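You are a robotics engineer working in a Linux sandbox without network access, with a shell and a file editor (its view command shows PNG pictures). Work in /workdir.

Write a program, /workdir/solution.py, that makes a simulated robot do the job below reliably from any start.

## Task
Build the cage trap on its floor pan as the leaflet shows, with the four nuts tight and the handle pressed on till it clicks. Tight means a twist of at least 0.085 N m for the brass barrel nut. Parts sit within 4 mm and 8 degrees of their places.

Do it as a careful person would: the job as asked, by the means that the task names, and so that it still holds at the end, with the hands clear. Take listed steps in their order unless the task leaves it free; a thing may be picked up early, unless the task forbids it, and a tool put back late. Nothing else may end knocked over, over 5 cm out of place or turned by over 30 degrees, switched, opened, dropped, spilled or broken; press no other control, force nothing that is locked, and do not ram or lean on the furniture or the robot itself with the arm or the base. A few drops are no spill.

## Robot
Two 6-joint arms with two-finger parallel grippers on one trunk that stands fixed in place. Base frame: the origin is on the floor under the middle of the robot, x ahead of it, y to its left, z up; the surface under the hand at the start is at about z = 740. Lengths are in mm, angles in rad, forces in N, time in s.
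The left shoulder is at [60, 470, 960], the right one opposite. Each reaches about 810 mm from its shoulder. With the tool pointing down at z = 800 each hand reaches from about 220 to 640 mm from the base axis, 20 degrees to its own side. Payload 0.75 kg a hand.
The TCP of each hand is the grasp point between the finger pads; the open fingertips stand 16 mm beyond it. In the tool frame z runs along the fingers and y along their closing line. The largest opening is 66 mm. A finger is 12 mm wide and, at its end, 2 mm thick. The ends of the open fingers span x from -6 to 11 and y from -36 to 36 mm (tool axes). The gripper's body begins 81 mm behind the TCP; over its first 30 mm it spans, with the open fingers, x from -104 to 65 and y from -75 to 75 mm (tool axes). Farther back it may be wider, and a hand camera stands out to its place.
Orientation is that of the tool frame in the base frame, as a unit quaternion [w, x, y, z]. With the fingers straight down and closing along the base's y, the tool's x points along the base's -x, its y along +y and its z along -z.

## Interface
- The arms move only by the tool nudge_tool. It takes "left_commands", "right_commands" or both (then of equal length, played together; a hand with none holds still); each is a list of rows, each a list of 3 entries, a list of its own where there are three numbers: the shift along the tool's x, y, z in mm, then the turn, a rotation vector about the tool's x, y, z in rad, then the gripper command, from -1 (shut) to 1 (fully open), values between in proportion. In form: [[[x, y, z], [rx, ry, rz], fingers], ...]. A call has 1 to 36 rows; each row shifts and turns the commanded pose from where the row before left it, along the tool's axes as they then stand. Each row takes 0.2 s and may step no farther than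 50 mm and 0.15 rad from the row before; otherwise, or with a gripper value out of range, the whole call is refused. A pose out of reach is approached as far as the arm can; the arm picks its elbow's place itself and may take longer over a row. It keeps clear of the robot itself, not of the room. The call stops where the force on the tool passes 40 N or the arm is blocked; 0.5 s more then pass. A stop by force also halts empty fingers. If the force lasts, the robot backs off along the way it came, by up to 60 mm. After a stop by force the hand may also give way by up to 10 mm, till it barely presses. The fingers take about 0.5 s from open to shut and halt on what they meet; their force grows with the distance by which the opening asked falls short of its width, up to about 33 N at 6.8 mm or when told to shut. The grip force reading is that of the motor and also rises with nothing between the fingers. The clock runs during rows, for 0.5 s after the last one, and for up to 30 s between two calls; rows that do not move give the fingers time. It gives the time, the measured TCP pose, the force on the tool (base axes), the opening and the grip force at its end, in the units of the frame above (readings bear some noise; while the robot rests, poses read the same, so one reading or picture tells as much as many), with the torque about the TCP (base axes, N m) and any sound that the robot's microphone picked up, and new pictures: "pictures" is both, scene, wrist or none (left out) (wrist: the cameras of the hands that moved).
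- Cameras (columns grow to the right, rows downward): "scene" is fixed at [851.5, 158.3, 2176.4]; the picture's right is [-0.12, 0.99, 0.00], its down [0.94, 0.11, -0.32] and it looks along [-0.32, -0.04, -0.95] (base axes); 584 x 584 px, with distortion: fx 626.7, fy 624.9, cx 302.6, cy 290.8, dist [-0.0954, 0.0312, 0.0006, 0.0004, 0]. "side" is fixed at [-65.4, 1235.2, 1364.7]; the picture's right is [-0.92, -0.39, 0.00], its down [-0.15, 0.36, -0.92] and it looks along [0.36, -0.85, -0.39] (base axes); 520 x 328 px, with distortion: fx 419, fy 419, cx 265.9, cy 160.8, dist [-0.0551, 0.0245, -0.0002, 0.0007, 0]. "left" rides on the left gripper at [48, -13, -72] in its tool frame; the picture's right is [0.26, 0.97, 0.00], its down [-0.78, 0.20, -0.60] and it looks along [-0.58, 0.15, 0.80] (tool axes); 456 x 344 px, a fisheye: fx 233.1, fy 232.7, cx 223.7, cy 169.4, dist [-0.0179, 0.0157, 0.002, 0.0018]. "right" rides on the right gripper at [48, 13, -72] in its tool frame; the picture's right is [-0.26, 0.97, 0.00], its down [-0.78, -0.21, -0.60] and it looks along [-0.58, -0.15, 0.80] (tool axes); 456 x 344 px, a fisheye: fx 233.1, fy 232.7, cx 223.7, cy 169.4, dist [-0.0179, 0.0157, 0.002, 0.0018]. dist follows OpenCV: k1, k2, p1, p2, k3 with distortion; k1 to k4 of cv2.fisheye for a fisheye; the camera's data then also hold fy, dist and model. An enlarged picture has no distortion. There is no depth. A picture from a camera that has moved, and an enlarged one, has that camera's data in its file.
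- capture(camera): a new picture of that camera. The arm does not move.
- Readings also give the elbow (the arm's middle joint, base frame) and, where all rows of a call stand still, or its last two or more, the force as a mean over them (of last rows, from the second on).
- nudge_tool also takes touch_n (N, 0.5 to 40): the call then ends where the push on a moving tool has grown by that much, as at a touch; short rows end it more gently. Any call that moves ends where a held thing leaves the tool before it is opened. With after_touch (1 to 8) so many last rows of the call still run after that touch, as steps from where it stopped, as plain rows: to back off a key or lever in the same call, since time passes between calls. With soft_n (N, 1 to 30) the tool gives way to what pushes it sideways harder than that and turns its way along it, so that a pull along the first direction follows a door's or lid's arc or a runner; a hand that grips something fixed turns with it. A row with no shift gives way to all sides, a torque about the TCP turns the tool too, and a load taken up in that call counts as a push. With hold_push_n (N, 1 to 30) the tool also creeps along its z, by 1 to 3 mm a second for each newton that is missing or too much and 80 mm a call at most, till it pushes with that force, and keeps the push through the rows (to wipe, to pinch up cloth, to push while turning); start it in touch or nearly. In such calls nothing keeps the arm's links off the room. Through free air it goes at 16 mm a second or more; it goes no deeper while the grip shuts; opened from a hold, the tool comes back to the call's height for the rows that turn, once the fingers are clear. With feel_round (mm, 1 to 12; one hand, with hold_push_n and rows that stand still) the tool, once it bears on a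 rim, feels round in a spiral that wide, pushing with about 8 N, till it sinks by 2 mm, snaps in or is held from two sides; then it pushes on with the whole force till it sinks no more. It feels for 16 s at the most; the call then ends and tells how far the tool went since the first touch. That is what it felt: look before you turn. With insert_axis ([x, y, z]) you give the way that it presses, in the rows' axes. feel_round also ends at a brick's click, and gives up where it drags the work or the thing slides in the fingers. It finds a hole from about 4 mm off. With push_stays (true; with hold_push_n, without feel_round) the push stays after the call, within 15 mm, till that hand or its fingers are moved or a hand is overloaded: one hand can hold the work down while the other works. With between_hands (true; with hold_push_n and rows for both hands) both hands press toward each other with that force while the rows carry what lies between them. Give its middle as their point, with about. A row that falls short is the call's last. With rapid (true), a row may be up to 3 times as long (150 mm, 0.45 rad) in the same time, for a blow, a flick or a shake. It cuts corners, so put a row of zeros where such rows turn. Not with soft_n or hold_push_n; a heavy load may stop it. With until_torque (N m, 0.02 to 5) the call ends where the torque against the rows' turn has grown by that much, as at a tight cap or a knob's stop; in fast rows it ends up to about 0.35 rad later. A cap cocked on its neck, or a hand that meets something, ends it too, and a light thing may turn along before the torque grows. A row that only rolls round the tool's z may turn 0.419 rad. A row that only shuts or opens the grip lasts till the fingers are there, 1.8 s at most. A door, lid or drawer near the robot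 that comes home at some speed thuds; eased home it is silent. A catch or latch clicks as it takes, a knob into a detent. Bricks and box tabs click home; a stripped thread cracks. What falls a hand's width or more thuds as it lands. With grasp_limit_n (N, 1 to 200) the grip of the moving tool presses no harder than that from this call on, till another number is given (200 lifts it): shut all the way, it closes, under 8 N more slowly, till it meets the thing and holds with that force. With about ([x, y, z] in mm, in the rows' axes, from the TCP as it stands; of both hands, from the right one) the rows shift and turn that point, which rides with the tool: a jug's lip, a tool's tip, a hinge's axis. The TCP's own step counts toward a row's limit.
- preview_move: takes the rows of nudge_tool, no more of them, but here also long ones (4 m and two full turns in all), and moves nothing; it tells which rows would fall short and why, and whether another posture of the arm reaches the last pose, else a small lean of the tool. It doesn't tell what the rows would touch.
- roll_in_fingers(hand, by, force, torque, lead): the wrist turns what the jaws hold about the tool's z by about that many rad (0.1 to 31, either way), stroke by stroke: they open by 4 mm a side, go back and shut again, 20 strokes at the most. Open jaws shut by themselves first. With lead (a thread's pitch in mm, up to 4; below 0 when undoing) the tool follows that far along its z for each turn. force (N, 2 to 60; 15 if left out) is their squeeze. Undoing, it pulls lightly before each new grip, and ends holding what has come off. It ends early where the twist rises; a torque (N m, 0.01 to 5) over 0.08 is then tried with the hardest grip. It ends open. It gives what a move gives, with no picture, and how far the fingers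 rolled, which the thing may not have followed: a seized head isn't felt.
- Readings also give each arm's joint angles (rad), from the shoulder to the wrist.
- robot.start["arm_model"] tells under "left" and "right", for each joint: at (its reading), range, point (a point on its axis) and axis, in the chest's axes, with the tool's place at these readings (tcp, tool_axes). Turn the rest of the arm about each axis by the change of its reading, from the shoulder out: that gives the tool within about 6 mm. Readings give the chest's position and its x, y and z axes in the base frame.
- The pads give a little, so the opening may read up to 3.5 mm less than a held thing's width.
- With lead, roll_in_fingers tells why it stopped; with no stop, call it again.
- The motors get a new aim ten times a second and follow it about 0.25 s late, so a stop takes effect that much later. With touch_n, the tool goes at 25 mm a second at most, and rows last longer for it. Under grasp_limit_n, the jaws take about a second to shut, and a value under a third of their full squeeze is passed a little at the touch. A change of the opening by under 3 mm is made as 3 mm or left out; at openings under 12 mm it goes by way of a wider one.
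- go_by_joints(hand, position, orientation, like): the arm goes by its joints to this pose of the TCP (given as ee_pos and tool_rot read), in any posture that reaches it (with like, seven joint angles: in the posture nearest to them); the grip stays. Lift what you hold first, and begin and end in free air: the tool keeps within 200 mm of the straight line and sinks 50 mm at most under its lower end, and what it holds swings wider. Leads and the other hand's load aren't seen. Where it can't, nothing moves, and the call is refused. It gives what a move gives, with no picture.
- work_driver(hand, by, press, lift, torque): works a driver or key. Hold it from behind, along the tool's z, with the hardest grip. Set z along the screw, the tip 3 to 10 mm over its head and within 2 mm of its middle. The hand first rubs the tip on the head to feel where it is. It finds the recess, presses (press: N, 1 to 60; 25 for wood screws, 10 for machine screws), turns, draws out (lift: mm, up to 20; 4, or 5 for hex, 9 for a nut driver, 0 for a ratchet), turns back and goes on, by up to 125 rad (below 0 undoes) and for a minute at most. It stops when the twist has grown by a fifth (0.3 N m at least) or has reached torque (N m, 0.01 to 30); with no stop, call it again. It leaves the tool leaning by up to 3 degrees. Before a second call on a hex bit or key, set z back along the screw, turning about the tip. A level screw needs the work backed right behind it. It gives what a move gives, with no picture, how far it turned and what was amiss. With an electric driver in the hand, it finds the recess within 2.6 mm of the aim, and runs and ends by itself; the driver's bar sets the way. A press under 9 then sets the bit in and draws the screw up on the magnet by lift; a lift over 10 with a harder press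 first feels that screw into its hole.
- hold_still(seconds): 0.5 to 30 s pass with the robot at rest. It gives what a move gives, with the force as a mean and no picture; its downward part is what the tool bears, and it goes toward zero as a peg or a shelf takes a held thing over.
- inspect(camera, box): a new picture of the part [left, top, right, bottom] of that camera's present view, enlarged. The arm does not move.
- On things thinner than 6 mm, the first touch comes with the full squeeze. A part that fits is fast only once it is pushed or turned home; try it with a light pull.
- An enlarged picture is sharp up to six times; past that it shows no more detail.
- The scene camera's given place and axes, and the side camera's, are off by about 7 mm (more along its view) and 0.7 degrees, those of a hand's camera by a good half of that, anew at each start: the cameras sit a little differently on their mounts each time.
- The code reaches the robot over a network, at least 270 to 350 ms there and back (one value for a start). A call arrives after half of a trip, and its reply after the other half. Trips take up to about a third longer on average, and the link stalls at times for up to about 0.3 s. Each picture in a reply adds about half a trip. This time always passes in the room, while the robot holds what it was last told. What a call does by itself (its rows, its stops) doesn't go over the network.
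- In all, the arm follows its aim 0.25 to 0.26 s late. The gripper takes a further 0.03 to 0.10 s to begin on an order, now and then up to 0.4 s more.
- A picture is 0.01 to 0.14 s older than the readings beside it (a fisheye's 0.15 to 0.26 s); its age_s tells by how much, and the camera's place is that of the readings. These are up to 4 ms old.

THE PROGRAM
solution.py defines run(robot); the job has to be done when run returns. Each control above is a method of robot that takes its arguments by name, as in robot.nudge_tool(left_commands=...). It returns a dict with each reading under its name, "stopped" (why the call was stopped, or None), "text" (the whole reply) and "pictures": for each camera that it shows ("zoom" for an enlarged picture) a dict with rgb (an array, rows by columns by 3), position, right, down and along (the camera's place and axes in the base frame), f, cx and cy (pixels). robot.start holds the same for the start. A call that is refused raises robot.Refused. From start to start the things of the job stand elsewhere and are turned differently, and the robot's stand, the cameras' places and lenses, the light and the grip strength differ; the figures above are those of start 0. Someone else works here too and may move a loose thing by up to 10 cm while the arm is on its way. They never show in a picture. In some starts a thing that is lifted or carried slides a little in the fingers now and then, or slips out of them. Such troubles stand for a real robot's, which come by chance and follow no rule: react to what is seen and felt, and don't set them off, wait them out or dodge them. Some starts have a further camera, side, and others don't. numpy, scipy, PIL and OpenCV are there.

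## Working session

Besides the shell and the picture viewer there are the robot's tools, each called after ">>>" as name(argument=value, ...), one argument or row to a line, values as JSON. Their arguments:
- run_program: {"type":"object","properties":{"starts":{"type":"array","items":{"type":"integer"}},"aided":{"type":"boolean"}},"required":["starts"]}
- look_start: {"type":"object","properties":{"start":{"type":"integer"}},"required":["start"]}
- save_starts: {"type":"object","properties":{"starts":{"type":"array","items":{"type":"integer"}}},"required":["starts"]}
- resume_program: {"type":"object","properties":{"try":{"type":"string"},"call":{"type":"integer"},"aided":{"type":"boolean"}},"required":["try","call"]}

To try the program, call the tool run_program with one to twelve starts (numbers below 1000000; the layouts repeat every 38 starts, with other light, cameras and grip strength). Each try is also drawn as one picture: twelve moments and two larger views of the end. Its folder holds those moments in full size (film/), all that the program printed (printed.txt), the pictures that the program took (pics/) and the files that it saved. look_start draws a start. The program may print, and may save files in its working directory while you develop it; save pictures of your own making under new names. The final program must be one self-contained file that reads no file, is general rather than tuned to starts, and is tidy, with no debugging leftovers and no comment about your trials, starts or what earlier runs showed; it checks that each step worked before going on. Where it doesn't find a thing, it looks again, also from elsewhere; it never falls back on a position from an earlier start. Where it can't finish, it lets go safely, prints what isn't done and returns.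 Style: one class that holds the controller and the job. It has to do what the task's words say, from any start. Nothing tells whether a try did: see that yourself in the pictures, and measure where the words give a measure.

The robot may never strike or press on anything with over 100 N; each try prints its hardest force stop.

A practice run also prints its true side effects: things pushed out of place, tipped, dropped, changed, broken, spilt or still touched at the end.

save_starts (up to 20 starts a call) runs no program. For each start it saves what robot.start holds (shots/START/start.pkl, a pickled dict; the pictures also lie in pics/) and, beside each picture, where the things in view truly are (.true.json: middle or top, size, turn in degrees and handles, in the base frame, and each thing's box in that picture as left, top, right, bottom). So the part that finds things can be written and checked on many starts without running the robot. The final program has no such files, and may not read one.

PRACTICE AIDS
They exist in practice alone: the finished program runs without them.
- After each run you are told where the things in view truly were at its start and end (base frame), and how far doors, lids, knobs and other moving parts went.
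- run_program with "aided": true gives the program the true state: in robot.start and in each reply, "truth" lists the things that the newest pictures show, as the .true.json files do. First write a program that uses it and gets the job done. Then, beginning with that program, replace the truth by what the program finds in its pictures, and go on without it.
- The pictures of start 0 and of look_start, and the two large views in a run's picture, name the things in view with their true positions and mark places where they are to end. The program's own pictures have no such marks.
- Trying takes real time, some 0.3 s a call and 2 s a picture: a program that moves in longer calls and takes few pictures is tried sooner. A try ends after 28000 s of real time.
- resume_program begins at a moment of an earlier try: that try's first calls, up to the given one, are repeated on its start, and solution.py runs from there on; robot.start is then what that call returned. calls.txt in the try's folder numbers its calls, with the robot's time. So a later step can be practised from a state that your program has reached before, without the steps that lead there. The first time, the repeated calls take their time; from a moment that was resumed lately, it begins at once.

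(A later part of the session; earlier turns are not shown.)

```bash
cd /workdir && cat src/c_motion.py src/d_vision.py
```

```text
class TrapBuilder:
    """The controller and the job. A step that fails raises RuntimeError and is then tried again."""

    def __init__(self, robot):
        self.robot = robot
        self.random = np.random.default_rng(0)
        self.jig = Record(shape=jig(), pose=np.eye(4))
        self.parts, self.seats = [], []
        for form, homes, seats in leaflet():
            self.parts += [varied(home or site(0, 0, 0), shape=form, pose=home and home.pose, home=home) for home in homes]
            self.seats += [varied(seat, shape=form, part=None, done=False, moves=0, failures=0, just_failed=False) for seat in seats]
        self.scenery, self.clicked = [], False
        self.whim = 0.0  # how much chance has a say in the choice of a grasp
        self.finger, self.limbs = finger_skin(), [(link, skin([limb], 30)) for link, limb in LIMBS[1:]]
        self.cameras = {name: self.new_camera(name) for name in robot.start["pictures"]}
        self.arms = [self.cameras["left"], self.cameras["right"]]
        self.fixed = [camera for camera in self.cameras.values() if not camera.moves]
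        self.note(robot.start)

    def new_camera(self, name):
        """A camera as the robot reports it. An arm and the camera on its hand share one record."""
        start = self.robot.start
        picture = start["pictures"][name]
        camera = Record(name=name, moves=name in ("left", "right"), lens=picture, joints=None, sightings=[],
                        nominal_base=self.picture_pose(picture), nominal_mount=np.eye(4), error=np.zeros(18),
                        doubt=np.r_[[15] * 3, [0.02] * 3, [1e-6] * 12], balance=np.ones(3))
        if camera.moves:
            camera.side = 1 if name == "left" else -1
            tool = self.shoulder(camera) @ chain(self.joint_reading(camera, start))[-1]
            camera.nominal_mount, camera.nominal_base = inv(tool) @ camera.nominal_base, self.shoulder(camera)
            camera.doubt = np.r_[[10] * 3, [0.007] * 3, 0.015, 0.012, 0.015, 0.05, 0.04, 0.05, [4] * 3, [0.006] * 3]
            camera.command, camera.jaws, camera.miss, camera.miss_doubt = None, WIDE, 0 * MISS_SIZE, np.diag(MISS_SIZE ** 2)
            camera.palm, camera.held, camera.grip, camera.width = skin(PALM + LENS[camera.side], 18), None, None, None
        camera.base, camera.mount, camera.zero = camera.nominal_base, camera.nominal_mount, np.zeros(6)
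        camera.covariance = np.diag(camera.doubt ** 2)
        return camera

    # ------------------------------------------------------------ readings

    @staticmethod
    def picture_pose(picture):
        pose = shift(picture["position"])
        pose[:3, :3] = Rotation.from_matrix([picture[key] for key in ("right", "down", "along")]).as_matrix().T
        return pose

    def joint_reading(self, arm, reply):
        """An arm's joint angles, fused with its tool's pose since both are rounded."""
        tool = shift(reply[arm.name + "_ee_pos"])
        tool[:3, :3] = Rotation.from_quat(np.roll(reply[arm.name + "_tool_rot"], -1)).as_matrix()
        joints = np.delete(reply[arm.name + "_joint angles"], 2) * [-arm.side, 1, 1, -arm.side, 1, -arm.side]
        frames = self.shoulder(arm) @ chain(joints)
        scale = np.repeat([100, 1], 3)
        slopes, miss = jacobian(frames) / scale, between(frames[-1], tool) / scale
        return joints + np.linalg.solve(slopes @ slopes.T + np.eye(6), slopes @ miss)

    def note(self, reply):
        self.reply = reply
        self.clicked |= any(sound in str(reply.get("heard")) for sound in ("snap", "click"))
        for arm in self.arms:
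            arm.joints, arm.opening = self.joint_reading(arm, reply), reply[arm.name + "_opening"]
            if arm.held:
                arm.held.pose = self.tool(arm) @ arm.grip

    @staticmethod
    def shoulder(arm):
        """The shoulder in the robot's base frame."""
        return shift([60, 470 * arm.side, 960])

    def other(self, arm):
        return self.arms[arm is self.arms[0]]

    @staticmethod
    def frames(arm, joints=None):
        return arm.base @ chain((arm.joints if joints is None else joints) + arm.zero)

    def tool(self, arm, joints=None):
        return self.frames(arm, joints)[..., -1, :, :]

    @staticmethod
    def solve(arm, tools, lean=LEAN):
        """The joint readings that put the tool at these poses, leaning it if they are too far."""
        return unchain(leaned(inv(arm.base) @ tools, lean)) - arm.zero

    @staticmethod
    def leeway(joints):
        """How far each posture is from the joints' limits and from the hand meeting its own forearm."""
        fold = 2.2 - 0.47 * np.clip(1.5 * np.cos(joints[..., 5] - np.pi) - 0.2, 0, 1) - joints[..., 4]
        return np.minimum(np.minimum(joints - JOINT_LOW, JOINT_HIGH - joints).min(-1), fold)

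    # ------------------------------------------------------------ collisions

    def arm_solids(self, arm, joints=None, opening=None, lens=True):
        frames = self.frames(arm, joints)
        hand = PALM + LENS[arm.side] * lens + finger_solids(arm.opening if opening is None else opening)
        return placed(frames[-1], hand) + [placed(frames[link], [limb])[0] for link, limb in LIMBS]

    def kit_solids(self, *without):
        bodies = [body for body in [self.jig] + self.parts
                  if body.pose is not None and not any(body is each for each in without)]
        return [each for body in bodies for each in placed(body.pose, body.shape.solids)]

    def obstacles(self, arm, *without):
        return self.kit_solids(arm.held, *without) + self.scenery + self.arm_solids(self.other(arm))

    def hand_points(self, arm, opening):
        """Points on the hand, and the gap that each has to keep: least at the fingertips."""
        points = np.concatenate([(self.finger + [0, opening / 2, 0]) * [1, side, 1] for side in SIDES] + [arm.palm])
        return points, 0.8 + 0.055 * (16 - points[:, Z])

    def clearance(self, arm, postures, solids, opening, limit=12.0, loaded=False):
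        """The room that the arm has in each posture, with or without what it holds."""
        frames = self.frames(arm, np.atleast_2d(postures))
        groups = [(5, *self.hand_points(arm, opening))] + [(link, points, 15) for link, points in self.limbs]
        groups += [(5, apply(arm.grip, arm.held.shape.skin), 1)] if loaded and arm.held else []
        points = np.concatenate([apply(frames[:, link], local) for link, local, _ in groups], 1)
        gaps = np.concatenate([np.broadcast_to(gap, len(local)) for _, local, gap in groups])
        return (distance(solids, points.reshape(-1, 3), limit + 15).reshape(len(frames), -1) - gaps).min(1)

    def sweep(self, arm, start, end, step):
        """Postures on the straight way in joint space, about a step (mm at the hand) apart."""
        count = int(2 + abs(end - start) @ [600, 500, 400, 150, 250, 120] / step)
        return np.linspace(start, end, count)

    def route(self, arm, goal, margin=14.0, attempts=120):
        """Postures that lead round all obstacles to the goal, or None."""
        solids, opening = self.obstacles(arm), max(arm.opening, arm.jaws)
        ends = np.array([arm.joints, goal])
        end_tools = self.tool(arm, ends)
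        end_room = self.clearance(arm, ends, solids, opening, margin, True) - 1

        def is_free(start, end):
            for step in (90, 16):
                postures = self.sweep(arm, start, end, step)
                away = norm(self.tool(arm, postures)[:, None, :3, 3] - end_tools[:, :3, 3], axis=2)
                needed = np.minimum((end_room + 0.12 * away).min(1), margin)
                if (self.leeway(postures).min() < min(self.leeway(ends).min(), 0) - 0.02
                        or (self.clearance(arm, postures, solids, opening, margin + 1, True) < needed).any()):
                    return False
            return True

        if is_free(*ends):
            return [goal]
        trees = [[[ends[0]]], [[ends[1]]]]
        for attempt in range(attempts):
            side, scale = attempt % 2, attempt // 2
            branch = trees[side][self.random.integers(len(trees[side])) * (scale > 5)]
            offset = self.random.normal(0, 5 * (scale % 20), 3) + [-12 * (scale % 5), 0, 45 + 40 * (scale % 5)]
            via = self.solve(arm, shift(offset) @ self.tool(arm, branch[-1])) + self.random.normal(0, 0.015 * (scale % 20), 6)
            via = np.clip(via, JOINT_LOW + 0.05, JOINT_HIGH - [0.05, 0.05, 0.05, 0.05, 0.4 * (scale % 2), 0.05])
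            if is_free(branch[-1], via):
                trees[side].append(branch + [via])
                for partner in sorted(trees[1 - side], key=lambda other: len(other) + norm(other[-1] - via))[:5]:
                    if is_free(via, partner[-1]):
                        return (branch + [via] + partner[::-1])[::1 - 2 * side][1:]
        return None

    # ------------------------------------------------------------ motion

    def synchronise(self, arm, joints):
        """Gives the arm an absolute command, from which rows can be reckoned."""
        pose = self.shoulder(arm) @ chain(joints)[-1]
        orientation = np.roll(Rotation.from_matrix(pose[:3, :3]).as_quat(), 1)
        self.note(self.robot.go_by_joints(hand=arm.name, position=pose[:3, 3].tolist(), orientation=orientation.tolist(),
                                          like=list(self.reply[arm.name + "_joint angles"])))
        arm.command = joints

    @staticmethod
    def burden(arm, postures):
        return gravity_torque(postures, arm.held.shape.mass if arm.held else 0)

    def send(self, arm, commands, jaws=None, **options):
        """Plays one row for each joint command, with the jaws' opening for each row or for all."""
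        tools = chain(np.vstack([arm.command, commands]))[:, -1]
        steps = between(np.eye(4), inv(tools[:-1]) @ tools[1:]).round(7)
        jaws = np.broadcast_to(arm.jaws if jaws is None else jaws, len(steps))
        rows = [[step[:3].tolist(), step[3:].tolist(), float(2 * gap / WIDE - 1)] for step, gap in zip(steps, jaws)]
        if (norm(steps.reshape(-1, 2, 3), axis=2) > [49, 0.148]).any():
            options["rapid"] = True
        for first in range(0, len(rows), 36):
            self.note(self.robot.nudge_tool(**{arm.name + "_commands": rows[first:first + 36]}, **options))
            last = min(first + 36, len(rows)) - 1
            arm.command, arm.jaws = commands[last], jaws[last]
            if self.reply["stopped"]:
                reason = self.reply["stopped"]
                self.synchronise(arm, arm.joints - SAG * self.burden(arm, arm.joints))
                raise RuntimeError(f"the {arm.name} arm was stopped: {reason}")

    def follow(self, arm, postures, jaws=None, touching=False, rest=False, **options):
        """Moves through the postures, one a row, and stands still wherever the jaws are to change.

        The commands make up for sag, for friction and for the miss, which each free move tells more about.
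        """
        torque = self.burden(arm, postures)
        heading = np.clip(np.diff(postures, axis=0, prepend=[arm.joints]) / LEAST_STEP, -1, 1)
        friction = STICTION + STICTION_GAIN * abs(torque)
        effects = np.concatenate([inv(jacobian(chain(postures.clip(JOINT_LOW, JOINT_HIGH)))),
                                  [np.eye(6)] * len(postures), heading[:, None] * np.eye(6)], 1)
        memory = MISS_MEMORY ** np.arange(1, len(postures) + 1)[:, None]
        commands = postures - SAG * torque + heading * friction - np.einsum("nk,nkj->nj", memory * arm.miss, effects)
        arm.miss = memory[-1] * arm.miss
        arm.miss_doubt = np.outer(memory[-1], memory[-1]) * arm.miss_doubt + np.diag((1 - memory[-1] ** 2) * MISS_SIZE ** 2)

        jaws = np.broadcast_to(arm.jaws if jaws is None else jaws, len(postures))
        pauses = np.flatnonzero(np.r_[np.diff(jaws, prepend=arm.jaws), rest])
        self.send(arm, np.insert(commands, pauses, np.vstack([arm.command, commands])[pauses], 0),
                  np.insert(jaws, pauses, jaws.take(pauses, mode="clip")), **options)
        if not touching and is_near(self.tool(arm), self.tool(arm, postures[-1]), 10, 0.1):
            effect, noise = effects[-1], 0.0007 + (1 - abs(heading[-1])) * friction[-1]
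            gain = arm.miss_doubt @ effect @ inv(effect.T @ arm.miss_doubt @ effect + np.diag(noise ** 2))
            arm.miss += gain @ (arm.joints - postures[-1])
            arm.miss_doubt -= gain @ effect.T @ arm.miss_doubt

    def paced(self, arm, postures, mm, rad):
        """A dense path resampled to rows of at most this shift and turn, easing in and out."""
        tools = self.tool(arm, postures)
        steps = between(tools[:-1], tools[1:])
        rows = np.max([norm(steps[:, :3], axis=1) / mm, norm(steps[:, 3:], axis=1) / rad,
                       abs(np.diff(postures, axis=0)).max(1) / (2 * rad)], 0)
        clock = np.r_[0, np.cumsum(rows + 1e-6)]
        count = np.arange(np.ceil(clock[-1] + 1.2) if clock[-1] > 0.3 else 1)
        ticks = np.cumsum(np.minimum(np.minimum(0.6 + count, 0.4 + 0.4 * count[::-1]), 1))
        return np.stack([np.interp(ticks / ticks[-1] * clock[-1], clock, column) for column in postures.T], 1)

    def travel(self, arm, goal, jaws=None, margin=14.0):
        """Moves through free air to a posture and comes to rest; the other arm makes way if need be."""
        stops = self.route(arm, goal, margin)
        if stops is None and not self.other(arm).held and (way := self.route(self.other(arm), self.lookout(self.other(arm)))):
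            self.traverse(self.other(arm), way)
            stops = self.route(arm, goal, margin)
        if stops is None:
            raise RuntimeError(f"the {arm.name} arm has no free way")
        self.traverse(arm, stops, jaws)

    def traverse(self, arm, stops, jaws=None):
        way = np.concatenate([self.sweep(arm, a, b, 10) for a, b in itertools.pairwise([arm.joints] + stops)])
        rows = self.paced(arm, way, *((32, 0.16) if arm.held else (45, 0.25)))
        self.follow(arm, rows, jaws, rest=True)

    def lookout(self, arm):
        """The posture beside the board from which an idle arm's camera overlooks it."""
        return self.solve(arm, shift([-160, 530 * arm.side, 260]) @ turn(Z, -1.5 * arm.side) @ turn(Y, np.pi))

    def park(self, arm):
        if abs(arm.joints - self.lookout(arm)).max() > 0.1:
            self.travel(arm, self.lookout(arm), None if arm.held else WIDE)

    def line(self, arm, goal):
        """The postures on the tool's straight way to a pose."""
        start = self.tool(arm)
        postures = self.solve(arm, motion(np.linspace(0, 1, 20)[:, None] * between(start, goal), start[:3, 3]) @ start)
        if self.leeway(postures).min() < -0.07 or abs(np.diff(postures, axis=0)).max() > 0.5:
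            raise RuntimeError(f"the {arm.name} arm does not reach")
        return postures

    def glide(self, arm, goal, pace=15.0, **options):
        """Moves the tool straight to a pose, by this many mm a row."""
        self.follow(arm, self.paced(arm, self.line(arm, goal), pace, 0.1), **options)

    def settle(self, arm, goal, tolerance, points=PINCH[None]):
        """Corrects the tool's pose a few times, till these of its points are within a tolerance (x, y, z)."""
        for most in (10, 8, 6, 5, 5):
            if not is_near(self.tool(arm), self.tool(arm, self.solve(arm, goal)), most, 0.1):
                raise RuntimeError(f"the {arm.name} hand is held up")
            if norm((apply(self.tool(arm), points) - apply(goal, points)) / tolerance, axis=1).max() < 1:
                break
            self.follow(arm, self.solve(arm, goal)[None])

    def shut(self, arm, width, squeeze):
        """Shuts the fingers and checks that they have met something of this width."""
        self.send(arm, arm.command[None], 0, grasp_limit_n=squeeze)
        if not max(width - 5, 0.9) < arm.opening < width + 3:
            met = arm.opening
            self.loosen(arm, max(width, met) + 10)
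            self.back_off(arm)
            raise RuntimeError(f"the {arm.name} hand shut to {met} mm instead of {width} mm")

    def loosen(self, arm, opening):
        """Stops pushing, then opens the fingers."""
        relaxed = arm.joints - SAG * self.burden(arm, arm.joints)
        arm.held = None
        self.send(arm, np.array([relaxed, relaxed]), [arm.jaws, opening])

    def back_off(self, arm):
        self.glide(arm, self.tool(arm) @ rise(-BACK), rest=True)

    # ------------------------------------------------------------ pictures

    def camera_pose(self, camera, joints=None):
        return (self.tool(camera, joints) if camera.moves else camera.base) @ camera.mount

    @staticmethod
    def raw_pixels(camera, local):
        """Where points of a camera's frame lie in its whole picture."""
        lens = camera.lens
        angle = np.arctan2(norm(local[..., :2], axis=-1, keepdims=True), local[..., 2:])
        radius = angle if lens.get("model") == "fisheye" else np.tan(np.minimum(angle, 1.0))
        k1, k2 = lens.get("dist", (0, 0))[:2]
        radius = radius * (1 + k1 * radius ** 2 + k2 * radius ** 4)
        return unit(local[..., :2]) * radius * lens["f"] + [lens["cx"], lens["cy"]]

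    def look(self, camera, points, margin=12.0):
        """An enlarged picture of these points and a margin (mm) round them, or None if they are out of view."""
        pose = self.camera_pose(camera)
        local = apply(inv(pose), points)
        size = np.array(camera.lens["rgb"].shape[1::-1])
        pixels, border = self.raw_pixels(camera, local), margin * camera.lens["f"] / norm(local, axis=1).mean()
        low, high = np.clip([pixels.min(0) - border, pixels.max(0) + border], 0, size)
        if (high - low).min() < 1.2 * border:
            return None
        side = np.clip((high - low).max(), size.max() / 6, 250 if camera.moves else size.min())
        corner = np.clip((low + high - side) / 2, 0, size - side)
        picture = self.robot.inspect(camera=camera.name, box=[int(v) for v in (*corner, *(corner + side))])
        return self.new_view(camera, picture["pictures"]["zoom"])

    def pictures(self, cameras, points, margin=12.0):
        return [view for view in (self.look(camera, points, margin) for camera in cameras) if view]

    def new_view(self, camera, picture):
        """A picture with its camera's pose and with the arms as they stood in it."""
        if camera.moves:
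            camera.joints = unchain(inv(self.shoulder(camera)) @ self.picture_pose(picture) @ inv(camera.nominal_mount))
        arms = [each for arm in self.arms for each in self.arm_solids(arm, lens=arm is not camera)]
        return Record(camera=camera, joints=camera.joints, pose=self.camera_pose(camera), arms=arms, maps={},
                      image=picture["rgb"].astype(np.float32), focal=picture["f"],
                      centre=np.array([picture["cx"], picture["cy"]]) - 0.5, size=np.array(picture["rgb"].shape[1::-1]))

    @staticmethod
    def project(view, points, pose=np.eye(4)):
        local = apply(inv(view.pose) @ pose, points)
        return local[..., :2] / np.maximum(local[..., 2:], 1) * view.focal + view.centre

    def outline(self, view, form, pose, solids):
        """The edge points of a shape that a view should show, with their pixels and normals."""
        eye = view.pose[:3, 3]
        points, tangents = apply(pose, form.edges[:, :3]), form.edges[:, 3:6] @ pose[:3, :3].T
        points = points + form.edges[:, 6:] * unit(np.cross(tangents, eye - points))
        pixels = self.project(view, points)
        normals = unit(self.project(view, points + 0.1 * tangents) - pixels)[:, ::-1] * [-1, 1]
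        slants = np.round(np.arctan2(normals[:, 1], normals[:, 0]) * 8 / np.pi).astype(int) % 8
        keep = np.flatnonzero(((pixels > 5) & (pixels < view.size - 6)).all(1))
        keep = self.random.permutation(keep)[:3000]
        keep = keep[~hidden(solids + view.arms + placed(pose, form.solids), points[keep], eye)]
        cells = (pixels[keep] // 4) @ [8, 8000] + slants[keep]
        keep = keep[np.sort(np.unique(cells, return_index=True)[1])]
        return Record(view=view, points=points[keep], pixels=pixels[keep], normals=normals[keep], slants=slants[keep])

    @staticmethod
    def edge_map(view, blur):
        """For eight directions, how much more edge there is near each pixel than around it."""
        if not view.maps:
            image = cv2.GaussianBlur(view.image, (0, 0), 0.9)
            across, down = cv2.Sobel(image, -1, 1, 0) / 4, cv2.Sobel(image, -1, 0, 1) / 4
            xx, xy, yy = (across * across).sum(2), (across * down).sum(2), (down * down).sum(2)
            strength = np.clip((np.sqrt(xx + yy) - 5) / 25, 0, 1)
            view.maps[0] = [np.float32(strength * ((c * c * xx + 2 * c * s * xy + s * s * yy) / (xx + yy + 1e-3)) ** 4)
                            for c, s in ((np.cos(a), np.sin(a)) for a in np.arange(8, dtype=np.float32) * np.pi / 8)]
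        if blur not in view.maps:
            near = [cv2.GaussianBlur(layer, (0, 0), blur) for layer in view.maps[0]]
            window = (8 * blur + 9,) * 2
            view.maps[blur] = np.array([layer - cv2.blur(layer, window) for layer in near]) * np.hypot(1, blur / 1.5)
            view.maps[blur][:, [0, -1]] = view.maps[blur][:, :, [0, -1]] = 0
        return view.maps[blur]

    def rate(self, outlines, motions, blur, count=160):
        """How well the outlines lie on edges after each motion."""
        total = np.zeros(len(motions))
        for line in outlines:
            pixels = self.project(line.view, line.points[:count], motions)
            pixels = np.clip(pixels + 0.5, 0, line.view.size - 1).astype(int)
            values = self.edge_map(line.view, blur)[line.slants[:count], pixels[..., 1], pixels[..., 0]]
            total += values.sum(1) * max(1, len(line.points) / count)
        return total / max(sum(len(line.points) for line in outlines), 20)

    @staticmethod
    def slopes(line, pivot):
        """How many pixels each edge point moves along its normal for each component of a step."""
        local = apply(inv(line.view.pose), line.points)
        ahead = -(line.normals * local[:, :2]).sum(1) / local[:, Z]
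        slope = (np.c_[line.normals, ahead] * line.view.focal / local[:, 2:]) @ line.view.pose[:3, :3].T
        return np.c_[slope, np.cross(line.points - pivot, slope)]

    @staticmethod
    def crossings(line, reach):
        """The offsets (pixels) and strengths of the edges along each point's normal."""
        steps = np.arange(-reach - 2, reach + 3)
        tangents = line.normals[:, None, ::-1] * [1, -1]
        track = line.pixels[:, None] + steps[:, None] * line.normals[:, None]
        strips = np.array([cv2.remap(line.view.image, np.float32(track + side * tangents), None, cv2.INTER_LINEAR,
                                     borderMode=cv2.BORDER_REPLICATE) for side in (-2, 0, 2)])
        change = norm(strips.mean(0)[:, 2:] - strips.mean(0)[:, :-2], axis=2)
        before, peak, after = change[:, :-2], change[:, 1:-1], change[:, 2:]
        askew = norm(strips[2] - strips[0], axis=2)[:, 2:-2]
        is_peak = (peak > before) & (peak >= after)
        offsets = steps[2:-2] + is_peak * 0.5 * (before - after) / np.minimum(before - 2 * peak + after, -1e-6)
        return offsets, is_peak * np.clip((peak - 0.7 * askew - 4) / 20, 0, 1)

    def hunt(self, outlines, pivot, prior):
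        """The step within a prior that lays the outlines on edges best, by a narrowing random search."""
        root = np.linalg.cholesky(prior)
        slopes = np.concatenate([self.slopes(line, pivot) for line in outlines]) @ root
        _, widths, axes = np.linalg.svd(slopes / np.sqrt(len(slopes)), full_matrices=False)
        best, reach = np.zeros((1, 6)), np.full(6, 1.2)
        for blur in [size for size in (8, 4, 2) if size < widths[0] / 2] + [2, 1, 1]:
            count = int(np.clip(60 * np.prod(np.maximum(reach * widths / blur, 1)), 600, 12000))
            tries = np.r_[best, best[np.arange(count) % len(best)] + self.random.normal(size=(count, 6)) * reach]
            scores = np.concatenate([self.rate(outlines, motion(batch @ axes @ root.T, pivot), blur)
                                     for batch in np.array_split(tries, 1 + count // 1500)])
            best = tries[np.argsort(0.002 * (tries ** 2).sum(1) - scores)[:6 * blur]]
            reach = np.minimum(0.9 * blur / (widths + 1e-9), 0.6)
        return best[0] @ axes @ root.T

    def align(self, views, form, pose, prior, solids, pivot=None, search=True):
        """Fits a shape's pose to the edges in the views; the prior is that of a step about the pivot."""
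        pivot = apply(pose, form.middle) if pivot is None else pivot
        fit = Record(pose=pose, step=np.zeros(6), match=0.0, count=0, information=np.zeros((6, 6)), covariance=prior)
        for blur in [None] * search + [2.0, 1.1, 0.8]:
            outlines = [self.outline(view, form, fit.pose, solids) for view in views]
            outlines = [line for line in outlines if len(line.points) > 8]
            if not outlines:
                break
            if blur is None:
                fit.step = self.hunt(outlines, pivot, prior)
            else:
                self.refine(fit, outlines, pivot + fit.step[:3], prior, blur)
            fit.pose = motion(fit.step, pivot) @ pose
        return fit

    def refine(self, fit, outlines, pivot, prior, blur):
        """Improves a fit by least squares over the edges near its outlines, weighted by how near they are."""
        slopes = np.concatenate([self.slopes(line, pivot) for line in outlines])
        offsets, strengths = np.concatenate([self.crossings(line, int(3 * blur + 1)) for line in outlines], 1)
        offsets += (slopes @ fit.step)[:, None]
        trust = min(1.0, 60 / len(slopes))  # neighbouring points share their errors
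        for _ in range(8):
            weights = strengths * np.exp(-0.5 * ((offsets - (slopes @ fit.step)[:, None]) / blur) ** 2)
            weights /= weights.sum(1, keepdims=True) + 0.15
            fit.information = trust * slopes.T @ (slopes * weights.sum(1, keepdims=True)) / blur ** 2
            fit.covariance = inv(fit.information + inv(prior))
            fit.step = fit.covariance @ (trust * slopes.T @ (weights * offsets).sum(1) / blur ** 2)
        fit.match, fit.count = weights.sum() / len(slopes), len(slopes)

    # ------------------------------------------------------------ calibration

    def sensitivity(self, camera, joints):
        """How a camera's pose changes with the errors of its base, its joints' zeros and its mount."""
        pose = self.camera_pose(camera, joints)
        pivots, axes = hinges(self.frames(camera, joints)) if camera.moves else np.zeros((2, 6, 3))
        pivots, axes = np.r_[[camera.base[:3, 3]] * 3, pivots], np.r_[np.eye(3), axes]
        turns = np.c_[np.cross(axes, pose[:3, 3] - pivots), axes]
        return np.c_[np.eye(6, 3), turns.T, np.kron(np.eye(2), pose[:3, :3])]

    def camera_doubt(self, camera, joints):
        slopes = self.sensitivity(camera, joints)
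        return slopes @ camera.covariance @ slopes.T + JITTER

    def register(self, views):
        """Fits the jig in views from one standpoint, and recalibrates their camera if it is found."""
        camera, pose = views[0].camera, views[0].pose
        prior = 2 * self.camera_doubt(camera, views[0].joints)
        fit = self.align(views, self.jig.shape, np.eye(4), prior, self.kit_solids(self.jig), pose[:3, 3])
        if fit.match < 0.4 or fit.count < 150:
            return False
        weight = np.linalg.solve(np.eye(6) + fit.information @ JITTER, fit.information)
        measured = np.linalg.solve(fit.information + inv(spread(50, 0.3)), inv(fit.covariance) @ fit.step)
        camera.sightings.append((views[0].joints, inv(motion(measured, pose[:3, 3])) @ pose, weight))
        self.recalibrate(camera)
        for view in views:
            view.pose = self.camera_pose(camera, view.joints)
        return True

    def recalibrate(self, camera):
        """Finds the errors that explain all of a camera's sightings best, discounting stray ones."""
        for round_ in range(6):
            information, pull = np.diag(camera.doubt ** -2), -camera.error / camera.doubt ** 2
            for joints, pose, weight in camera.sightings:
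                miss, slopes = between(self.camera_pose(camera, joints), pose), self.sensitivity(camera, joints)
                if round_ > 1:
                    weight = weight / (1 + miss @ weight @ miss / 30)
                information += slopes.T @ weight @ slopes
                pull += slopes.T @ weight @ miss
            camera.covariance = inv(information)
            camera.error = camera.error + camera.covariance @ pull
            camera.base = motion(camera.error[:6], camera.nominal_base[:3, 3]) @ camera.nominal_base
            camera.zero, camera.mount = camera.error[6:12], camera.nominal_mount @ motion(camera.error[12:])
```

```bash
cd /workdir && cat src/e_calib.py src/f_find.py
```

```text
    def find_jig(self):
        """Swings the arms aside, searches the table for the jig and moves the origin of all poses to it."""
        for arm in self.arms:
            self.synchronise(arm, np.array([0.8 * arm.side, -0.25, 1.85, 0, 1.5, 0]))
        middle = shift([550, 0, 740 - TABLE])
        steps = grid(np.arange(-200, 201, 10), np.arange(-300, 301, 10), [0], [0], [0], np.arange(-0.4, 0.41, 0.04))
        for camera in self.fixed * 2:
            view = self.look(camera, apply(middle, self.jig.shape.corners), 200)
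            lines = [self.outline(view, self.jig.shape, middle, [])]
            motions = motion(steps, middle[:3, 3])
            scores = np.concatenate([self.rate(lines, batch, 2, 300) for batch in np.array_split(motions, 60)])
            guess = motions[scores.argmax()] @ middle
            fit = self.align([view], self.jig.shape, guess, spread([10, 10, 20], 0.02), [])
            if fit.match > 0.45:
                break
        else:
            raise RuntimeError("the jig is not to be seen")
        eye = camera.base[:3, 3]
        yaw = np.arctan2(fit.pose[Y, X], fit.pose[X, X])
        to_kit = shift(apply(inv(fit.pose), eye)) @ turn(Z, -yaw) @ shift(-eye)
        self.scenery = ROOM + placed(to_kit, STAND)
        for camera in self.cameras.values():
            camera.base = camera.nominal_base = to_kit @ camera.nominal_base

    def vantages(self, arm, target, ranges, elevations, count=1500):
        """Random postures from which the hand's camera has a point ahead of the fingers."""
        draw = self.random.uniform
        sights = (shift(target) @ turn(Z, draw(-np.pi, np.pi, count)) @ turn(Y, np.pi / 2 + draw(*elevations, count))
                  @ rise(-draw(*ranges, count)) @ turn(Z, draw(-np.pi, np.pi, count)))
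        postures = self.solve(arm, sights @ turn(X, -0.38) @ inv(arm.mount))
        return postures[self.leeway(postures) > 0.1]

    def calibrate(self, arm):
        """Looks at the pan from postures that tell most about the arm's errors, till these are known."""
        pan = grid((-85, 85), (-145, 145), (0, 100))
        for _ in range(20):
            if len(arm.sightings) == 9:
                return
            postures = self.vantages(arm, [0, 0, 30], (250, 380), (0.6, 1.5))[:80]
            doubts = np.array([self.camera_doubt(arm, joints) for joints in postures])
            worth = np.linalg.slogdet(doubts + 4 * JITTER)[1] - 0.6 * abs(postures - arm.joints).max(1)
            margin = 50.0 if len(arm.sightings) < 3 else 25.0
            for joints in postures[np.argsort(-worth)]:
                room = self.clearance(arm, joints, self.obstacles(arm), WIDE, limit=margin + 1)[0]
                if room > margin and self.route(arm, joints, margin):
                    self.travel(arm, joints, margin=margin)
                    self.register([self.look(arm, pan)])
                    break
        raise RuntimeError(f"the {arm.name} arm could not be calibrated")


    # ------------------------------------------------------------ finding parts

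    def observe(self, part, cameras, prior, upset, pivot=None):
        """Updates a part's pose from new pictures of these cameras, or else of all; False if they don't show it.

        The prior tells how far off it usually is, the upset how much farther it may have been pushed or have sunk.
        """
        form, solids = part.shape, self.kit_solids(part)
        views = self.pictures(cameras, apply(part.pose, form.corners), 18)
        best = self.align(views, form, part.pose, prior, solids, pivot)
        for depth in (0, 0.15, 0.3):
            fit = self.align(views, form, shift(-depth * upset[Z, :3]) @ part.pose, prior + upset, solids, pivot)
            if fit.match * min(fit.count / max(best.count, 1), 1) ** 0.5 > best.match + 0.025:
                best = fit
        if best.match < SURE_MATCH or best.count < 30:
            return len(cameras) < len(self.cameras) and self.observe(part, self.arms + self.fixed, prior, upset, pivot)
        part.pose = best.pose @ turn(Z, form.round * between(best.pose, part.pose)[3:] @ best.pose[:3, Z])
        return True

    def colours(self, view, points):
        """A view's colours at these points; black outside it."""
        pixels = np.float32(self.project(view, points)).reshape(-1, points.shape[-2], 2)
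        return cv2.remap(view.image, pixels, None, cv2.INTER_LINEAR).reshape(points.shape)

    def has_colour(self, view, points, colour):
        red, green, blue = np.moveaxis(self.colours(view, points) * view.camera.balance, -1, 0)
        low, high = np.transpose(colour)
        measures = np.stack([(red + 3) / (green + 3), (green + 3) / (blue + 3), green], -1)
        return ((measures > low) & (measures < high)).all(-1)

    def spots(self, views, form):
        """The places on the board and round it where the views agree on a part's colour."""
        xs, ys = np.arange(-240, 190, 2), np.arange(-490, 490, 2)
        points = grid(xs, ys, [0]).reshape(len(xs), len(ys), 3)
        points[..., Z] = ground(points) + min(form.middle[Z], 13)
        for view in views:
            board = self.colours(view, points)[points[..., Z] > 0]
            if board.any(1).sum() > 3000:
                view.camera.balance = BOARD_COLOUR / np.median(board[board.any(1)], axis=0)
        masks = np.array([self.has_colour(view, points, form.colour) for view in views])
        cells = masks.any(0)
        known = grown(self.kit_solids(), 1.5)
        seen = np.array([self.colours(view, points).any(2)[cells]
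                         & ~hidden(known + view.arms, points[cells], view.pose[:3, 3]) for view in views])
        cover, spots = np.zeros(cells.shape), []
        cover[cells] = (masks[:, cells] & seen).sum(0) / (seen.sum(0) + 0.5)
        cover = cv2.GaussianBlur(cover, (0, 0), 2)
        while cover.max() > 0.25 and len(spots) < 8:
            spots.append(points[np.unravel_index(cover.argmax(), cover.shape)])
            cover[norm(points - spots[-1], axis=2) < 12 + 0.5 * np.ptp(form.paint, axis=0).max()] = 0
        return spots

    def coloured_share(self, views, form, poses):
        """How much of a part has its colour in the views, for each pose."""
        shares = [self.has_colour(view, apply(poses, form.paint[::2]), form.colour).mean(-1) for view in views]
        return np.sort(shares, axis=0)[-2:].mean(0)

    def recognise(self, views, form, spot):
        """The best fit of a part that rests somehow near a spot."""
        reach, solids, guesses = 9 + 0.35 * np.ptp(form.paint, axis=0).max(), self.kit_solids(), []
        offsets = grid(*[np.linspace(-reach, reach, 27)] * 2, [0])
        for rest in form.rests:
            pose = shift(spot - apply(rest, form.paint.mean(0))) @ rest
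            points = apply(pose, form.skin)
            points = points[np.argsort(points[:, Z])[:len(points) // 2:1 + len(points) // 60]] + offsets[:, None]
            motions = shift(offsets) @ rise((ground(points) - points[..., Z]).max(1))
            motions = motions[np.argsort(-self.coloured_share(views, form, motions @ pose))[:120]]
            scores = self.rate([self.outline(view, form, pose, []) for view in views], motions, 2, 80)
            guesses.append((scores.max(), motions[scores.argmax()] @ pose))
        fits = [self.align(views, form, pose, self.resting_prior(pose), solids)
                for _, pose in sorted(guesses, key=lambda guess: -guess[0])[:2 + len(guesses) // 25]]
        for fit in fits:
            fit.match *= min(1, self.coloured_share(views, form, fit.pose) / 0.5, fit.count / 40)
        return max(fits, key=lambda fit: fit.match * fit.count ** 0.3 * (1.06 if is_upright(fit.pose) else 1))

    @staticmethod
    def resting_prior(pose):
        return spread([2, 2, 0.15], [0.003, 0.003, 0.06]) if is_upright(pose) else spread(2, 0.09)

    def survey(self, cameras):
        """Looks over the board for the parts whose places are not known, and closely where one may be."""
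        tiles, views = [grid((-250, 190), (y - 170, y + 170), (0, 30)) for y in (-320, 0, 320)], []
        for camera in cameras:
            own = [view for view in (self.look(camera, tile) for tile in tiles) if view]
            views += own if own and self.register(own) else []
        for form in {part.shape.name: part.shape for part in self.parts if part.pose is None}.values():
            for spot in self.spots(views, form):
                missing = [part for part in self.parts if part.shape is form and part.pose is None]
                close = self.pictures(cameras, spot[None], 12 + np.ptp(form.corners, axis=0).max()) if missing else []
                if close and (fit := self.recognise(close, form, spot)).match > FOUND_MATCH:
                    missing[0].pose = fit.pose

    def seek(self, form):
        """Searches from ever new standpoints till a spare part of this shape is found."""
        for attempt in range(5):
            if self.spares(form):
                return
            for arm in self.arms:
                if attempt:
                    self.watch(arm, grid((-200, 120), arm.side * np.array([0, 400]), [20]), self.random.normal(size=3),
                               (380, 520), (0.7, 1.4), stay=False)
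                else:
                    self.park(arm)
            self.survey(self.fixed[:1 + attempt] + self.arms)
        if not self.spares(form):
            raise RuntimeError(f"no {form.name} is to be seen")

    def spares(self, form=None):
        """The parts, or those of one shape, that have been found and are in no seat yet."""
        return [part for part in self.parts if part.shape is (form or part.shape) and part.pose is not None
                and not any(seat.part is part for seat in self.seats)]

    def watch(self, arm, points, axis, ranges=(220, 400), elevations=(0.15, 0.8), keep_off=(), stay=True):
        """Brings an idle arm's camera to where it sees these points well, if possible along an axis."""
        other, target = self.other(arm), points.mean(0)
        screens = self.kit_solids(other.held) + self.arm_solids(other)
        solids = self.obstacles(arm) + [each for joints in keep_off for each in self.arm_solids(other, joints)]
        postures = np.r_[[arm.joints], self.vantages(arm, target, ranges, elevations, 3000)[:50]]
        cameras = self.camera_pose(arm, postures)
        sights = target - cameras[:, :3, 3]
        worth = np.array([1 - hidden(screens, points, eye).mean() for eye in cameras[:, :3, 3]])
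        worth *= (0.7 + abs(unit(sights) @ unit(axis))) * np.minimum(380 / norm(sights, axis=1), 1)
        worth[0] *= 1.5 * stay * (unit(sights[0]) @ (cameras[0] @ turn(X, 0.38))[:3, Z] > 0.95)
        for joints in postures[np.argsort(0.1 * abs(postures - arm.joints).max(1) - worth)]:
            if self.clearance(arm, joints, solids, WIDE, limit=26)[0] < 25:
                continue
            if (joints == arm.joints).all():
                return
            if stops := self.route(arm, joints, attempts=10):
                self.traverse(arm, stops, WIDE)
                return
        self.park(arm)
```

```bash
cd /workdir && cat src/g_plan.py
```

```text
    # ------------------------------------------------------------ planning

    def holder(self, part):
        return next((arm for arm in self.arms if arm.held is part), None)

    @staticmethod
    def stations(tools, lift):
        """The tool's poses on its way in to a grip, and up again with the part."""
        return np.stack([tools @ rise(-BACK), tools @ rise(-BACK / 3), tools, rise(lift / 3) @ tools, rise(lift) @ tools])

    @staticmethod
    def lift(place):
        return 0 if place.aloft else place.entry + HOVER

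    @staticmethod
    def goals(seat):
        """The places at which a part may be let go so as to end in a seat."""
        return [Record(pose=rise(drop) @ seat.pose @ like, entry=seat.entry - drop, aloft=False, drop=drop,
                       cost=drop / 8, seat=seat) for like in seat.shape.likes for drop in seat.shape.drops]

    def efforts(self, form, places, holds, lean, slack=0.0):
        """How awkward each arm finds each grasp at each place; infinite if it takes more lean or leaves less slack."""
        poses = np.array([hold.pose for hold in holds])
        tools = np.array([place.pose for place in places])[:, None] @ poses
        entries, costs = np.transpose([(place.entry, place.cost) for place in places])[..., None]
        off_centre = norm((apply(poses, PINCH) - form.middle)[:, :2], axis=1)
        costs = costs + [hold.cost for hold in holds] + off_centre / 100 + tools[..., Z, Z] + 1
        efforts = np.full((2,) + costs.shape, np.inf)
        some = (tools[..., Z, :3] @ skin(PALM, 999).T).min(-1) + tools[..., Z, 3] > TABLE
        for arm, effort in zip(self.arms * int(some.any()), efforts):
            stations = np.stack([tools[some], (rise(entries + 4) @ tools)[some]])
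            leeway = self.leeway(self.solve(arm, stations, lean)).min(0)
            strain = 0.15 / np.clip(leeway + 0.05, 0.05, 0.6) + shortfall(inv(arm.base) @ stations).max(0).clip(0) / 4
            effort[some] = np.where(leeway > slack, costs[some] + strain, np.inf)
        return efforts

    def fits(self, arm, form, place, hold, play, solids):
        """Whether the arm has room among solids to take or leave a part at a place, its jaws this much wider."""
        solids = solids + placed(place.pose, form.solids)
        postures = self.solve(arm, self.stations(place.pose @ hold.pose, self.lift(place)))
        return self.leeway(postures).min() > -0.01 and all(
            self.clearance(arm, some, solids, hold.width + play, limit=1).min() > hold.room
            for some in (postures[2], postures))

    def can_pass(self, form, place, *grips):
        """Whether two arms can hold a part at once, and each come and go, without touching."""
        for moving, still in itertools.permutations(grips):
            solids = self.arm_solids(still.arm, self.solve(still.arm, place.pose @ still.hold.pose), still.hold.width)
            if not self.fits(moving.arm, form, place, moving.hold, 20, grown(solids, 4)):
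                return False
        return True

    def stopovers(self, part, count=120):
        """Random free places where a part can change its grasp: on the board, or in the air between the arms."""
        draw, form, solids = self.random.uniform, part.shape, self.kit_solids(part)[1:]
        headings, middle = turn(Z, draw(0, 2 * np.pi, count)), (self.arms[0].base + self.arms[1].base)[:3, 3] / 2
        tilts = turn(Y, draw(-2, 2, count) * (np.arange(count) % 2)) @ turn(Z, draw(0, 2 * np.pi, count))
        flying = shift(middle + draw((230, -130, 20), (390, 130, 110), (count, 3))) @ headings @ tilts @ shift(-form.middle)
        standing = shift(draw((-175, -400, 0), (-20, 210, 0), (count, 3))) @ headings
        kinds = [(flying, True, 0, 40)] + [(standing, False, 0, 14)] * (not form.slotted)
        if side := np.round(part.pose[Z, X]) * (not form.slotted):
            kinds.append((standing @ rise(2 - (side * form.corners[:, X]).min()) @ turn(Y, -side * np.pi / 2), False, 2, 20))
        return [Record(pose=pose, entry=0, aloft=aloft, drop=drop, seat=None, cost=least / gap + drop)
                for poses, aloft, drop, least in kinds for pose in poses
                if (gap := distance(solids, apply(pose, form.skin[::1 + len(form.skin) // 400]), 50.0).min()) > least]

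    def improvise(self, arm, part, solids):
        """Grasps for a part that lies cramped or far away: the usual ones, shifted and skewed bit by bit till they fit."""
        solids = solids + placed(part.pose, part.shape.solids)
        limits, found = np.array([4, 2, 3.5, 0.5, 0.2, 0.4]), []

        def rate(holds, steps):
            """The score and the room of each varied grasp."""
            tools = part.pose @ np.array([hold.pose for hold in holds]) @ motion(steps * limits, PINCH)
            postures = self.solve(arm, self.stations(tools, self.lift(part))[[0, 1, 2, 4]])
            lack = shortfall(inv(arm.base) @ tools).clip(0) / 8 + 60 * (0.03 - self.leeway(postures).min(0)).clip(0)
            room, near = np.full(lack.shape, -99.0), lack < 28
            if near.any():
                room[near] = self.clearance(arm, postures[:, near].reshape(-1, 6), solids, holds[0].width + min(PLAYS),
                                            limit=1).reshape(4, -1).min(0)
            return np.stack([room - lack - (steps ** 2).sum(-1), room], -1)

        for _, holds in itertools.groupby(part.shape.grasps, lambda hold: hold.width):
            holds = list(holds)
            steps = np.zeros((len(holds), 6))
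            ratings = rate(holds, steps)
            for count in (30, 24, 20, 16, 13, 11, 10, 9, 8, 8, 8, 8):
                best = np.argsort(-ratings[:, 0])[:count]
                holds = [holds[k] for k in best]
                tries = np.clip(steps[best] + self.random.normal(0, count / 70, (6, len(best), 6)), -1, 1)
                steps, ratings = np.r_[[steps[best]], tries], np.r_[[ratings[best]], rate(holds, tries)]
                winners = ratings[..., 0].argmax(0), np.arange(len(best))
                steps, ratings = steps[winners], ratings[winners]
            for hold, step, room in zip(holds, steps, (ratings[:, 1] - 0.8).clip(-5.5, 0)):
                askew = varied(hold, pose=hold.pose @ motion(step * limits, PINCH), room=room,
                               cost=hold.cost + 3 * step @ step - 2 * room)
                found.append(varied(askew, pose=hold.pose @ motion(step * limits * IN_PADS, PINCH), approach=askew))
        return found

    def plan(self, part, goals, detour=3.0, makeshifts=None):
        """A part's next move toward one of the goals, or None; it goes to a stopover if that saves this much effort."""
        form, holder, solids, room = part.shape, self.holder(part), self.kit_solids(part) + self.scenery, {}
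        holds = form.grasps + ([varied(form.grasps[0], pose=inv(holder.grip), width=holder.width, room=-1)]
                               if holder else makeshifts or [])
        if holder:
            starts = np.full((2, len(holds), 1), np.inf)
            starts[int(holder is self.arms[1]), -1] = 0
        else:
            starts = self.efforts(form, [part], list(map(approach, holds)), LEAN)[:, 0, :, None] + list(PLAYS.values())
        starts += self.whim * self.random.random((2, len(holds), 1))
        ends = self.efforts(form, goals, holds, form.lean).transpose(0, 2, 1)

        def has_room(a, hold, place, play):
            key = (a, play, hold.width, *(place.pose @ hold.pose).round(2).flat)
            if key not in room:
                room[key] = self.fits(self.arms[a], form, place, hold, play, solids)
            return room[key]

        @functools.cache
        def can_start(a, g, p):
            return holder or has_room(a, approach(holds[g]), part, list(PLAYS)[p])

        def can_end(a, g, k):
            return has_room(a, holds[g], goals[k], 10)

        def grips(costs, works, count):
            """The easiest grip that works, or so many of them, above all those that suit the way the part lies."""
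            found, tools = {}, part.pose @ np.array([hold.pose for hold in holds])[:, None]
            luck = self.random.exponential(1.5, (2, len(holds), 1)) + 8 * abs(tools[..., Z, Y]) + tools[..., Z, Z].clip(-0.6)
            for a, g, k in ranked(costs + (count > 1) * luck):
                if len(found) < count and (a, g) not in found and works(a, g, k):
                    found[a, g] = Record(arm=self.arms[a], hold=holds[g], cost=costs[a, g, k])
            return list(found.values())

        first = grips(starts, can_start, 1)
        if makeshifts is None and not (first and first[0].cost < 6):
            return self.plan(part, goals, detour, [hold for arm in self.arms for hold in self.improvise(arm, part, solids)])
        last = first and grips(ends, can_end, 1)
        if not last:
            return None
        direct = next((Record(part=part, arm=self.arms[a], hold=holds[g], place=goals[k], cost=starts[a, g, p] + ends[a, g, k])
                       for a, g, p, k in ranked(starts[..., None] + ends[:, :, None])
                       if can_start(a, g, p) and can_end(a, g, k)), None)
        cost = first[0].cost + last[0].cost + detour
        if direct and direct.cost < cost:
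            return direct
        move = self.plan_stopover(part, grips(starts, can_start, 70), grips(ends, can_end, 70), solids)
        return varied(move, cost=cost) if move else direct

    def plan_stopover(self, part, firsts, seconds, solids):
        """The move to the best place where one of the first grips can change to one of the second, or None."""
        form, places, legs, hands, sides = part.shape, self.stopovers(part), [], [], []
        for grips in (firsts, seconds):
            holds = [grip.hold for grip in grips]
            sides.append(np.array([int(grip.arm is self.arms[1]) for grip in grips]))
            legs.append(self.efforts(form, places, holds, 0, 0.15)[sides[-1], :, np.arange(len(grips))].T
                        + [2 * grip.cost for grip in grips])
            hands.append(apply(np.array([hold.pose for hold in holds]), PINCH - grid([0], [0], (0, 40, 110))))
        gaps = (norm(hands[0][:, None] - hands[1], axis=-1) / (22, 55, 150)).min(-1)
        costs = legs[0][:, :, None] + legs[1][:, None]
        costs[[place.aloft for place in places]] += np.where((gaps > 1) & (sides[0][:, None] != sides[1]), 4 / (1 + gaps), np.inf)

        @functools.cache
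        def has_room(v, leg, k):
            grip = (firsts, seconds)[leg][k]
            return self.fits(grip.arm, form, places[v], grip.hold, 16, solids)

        passes = ((places[v], firsts[g], seconds[h]) for v, g, h in ranked(costs + self.random.exponential(1, costs.shape))[:20000]
                  if has_room(v, 0, g) and has_room(v, 1, h))
        for place, first, second in itertools.islice(passes, 1500):
            if not place.aloft or self.can_pass(form, place, first, second):
                return Record(part=part, arm=first.arm, hold=first.hold, place=place, next_hold=second.hold)
        return None

    def plan_aside(self, part):
        """The next move that brings a part to a handy place: back into its rack, or onto the board before the pan."""
        places = [place for place in self.stopovers(part, 400)
                  if not (place.aloft or place.drop) and place.pose[X, 3] < -125 and place.pose[Y, 3] < 50][:40]
        return self.plan(part, places + [varied(part.home, seat=None)] if part.home else places, 10)
```

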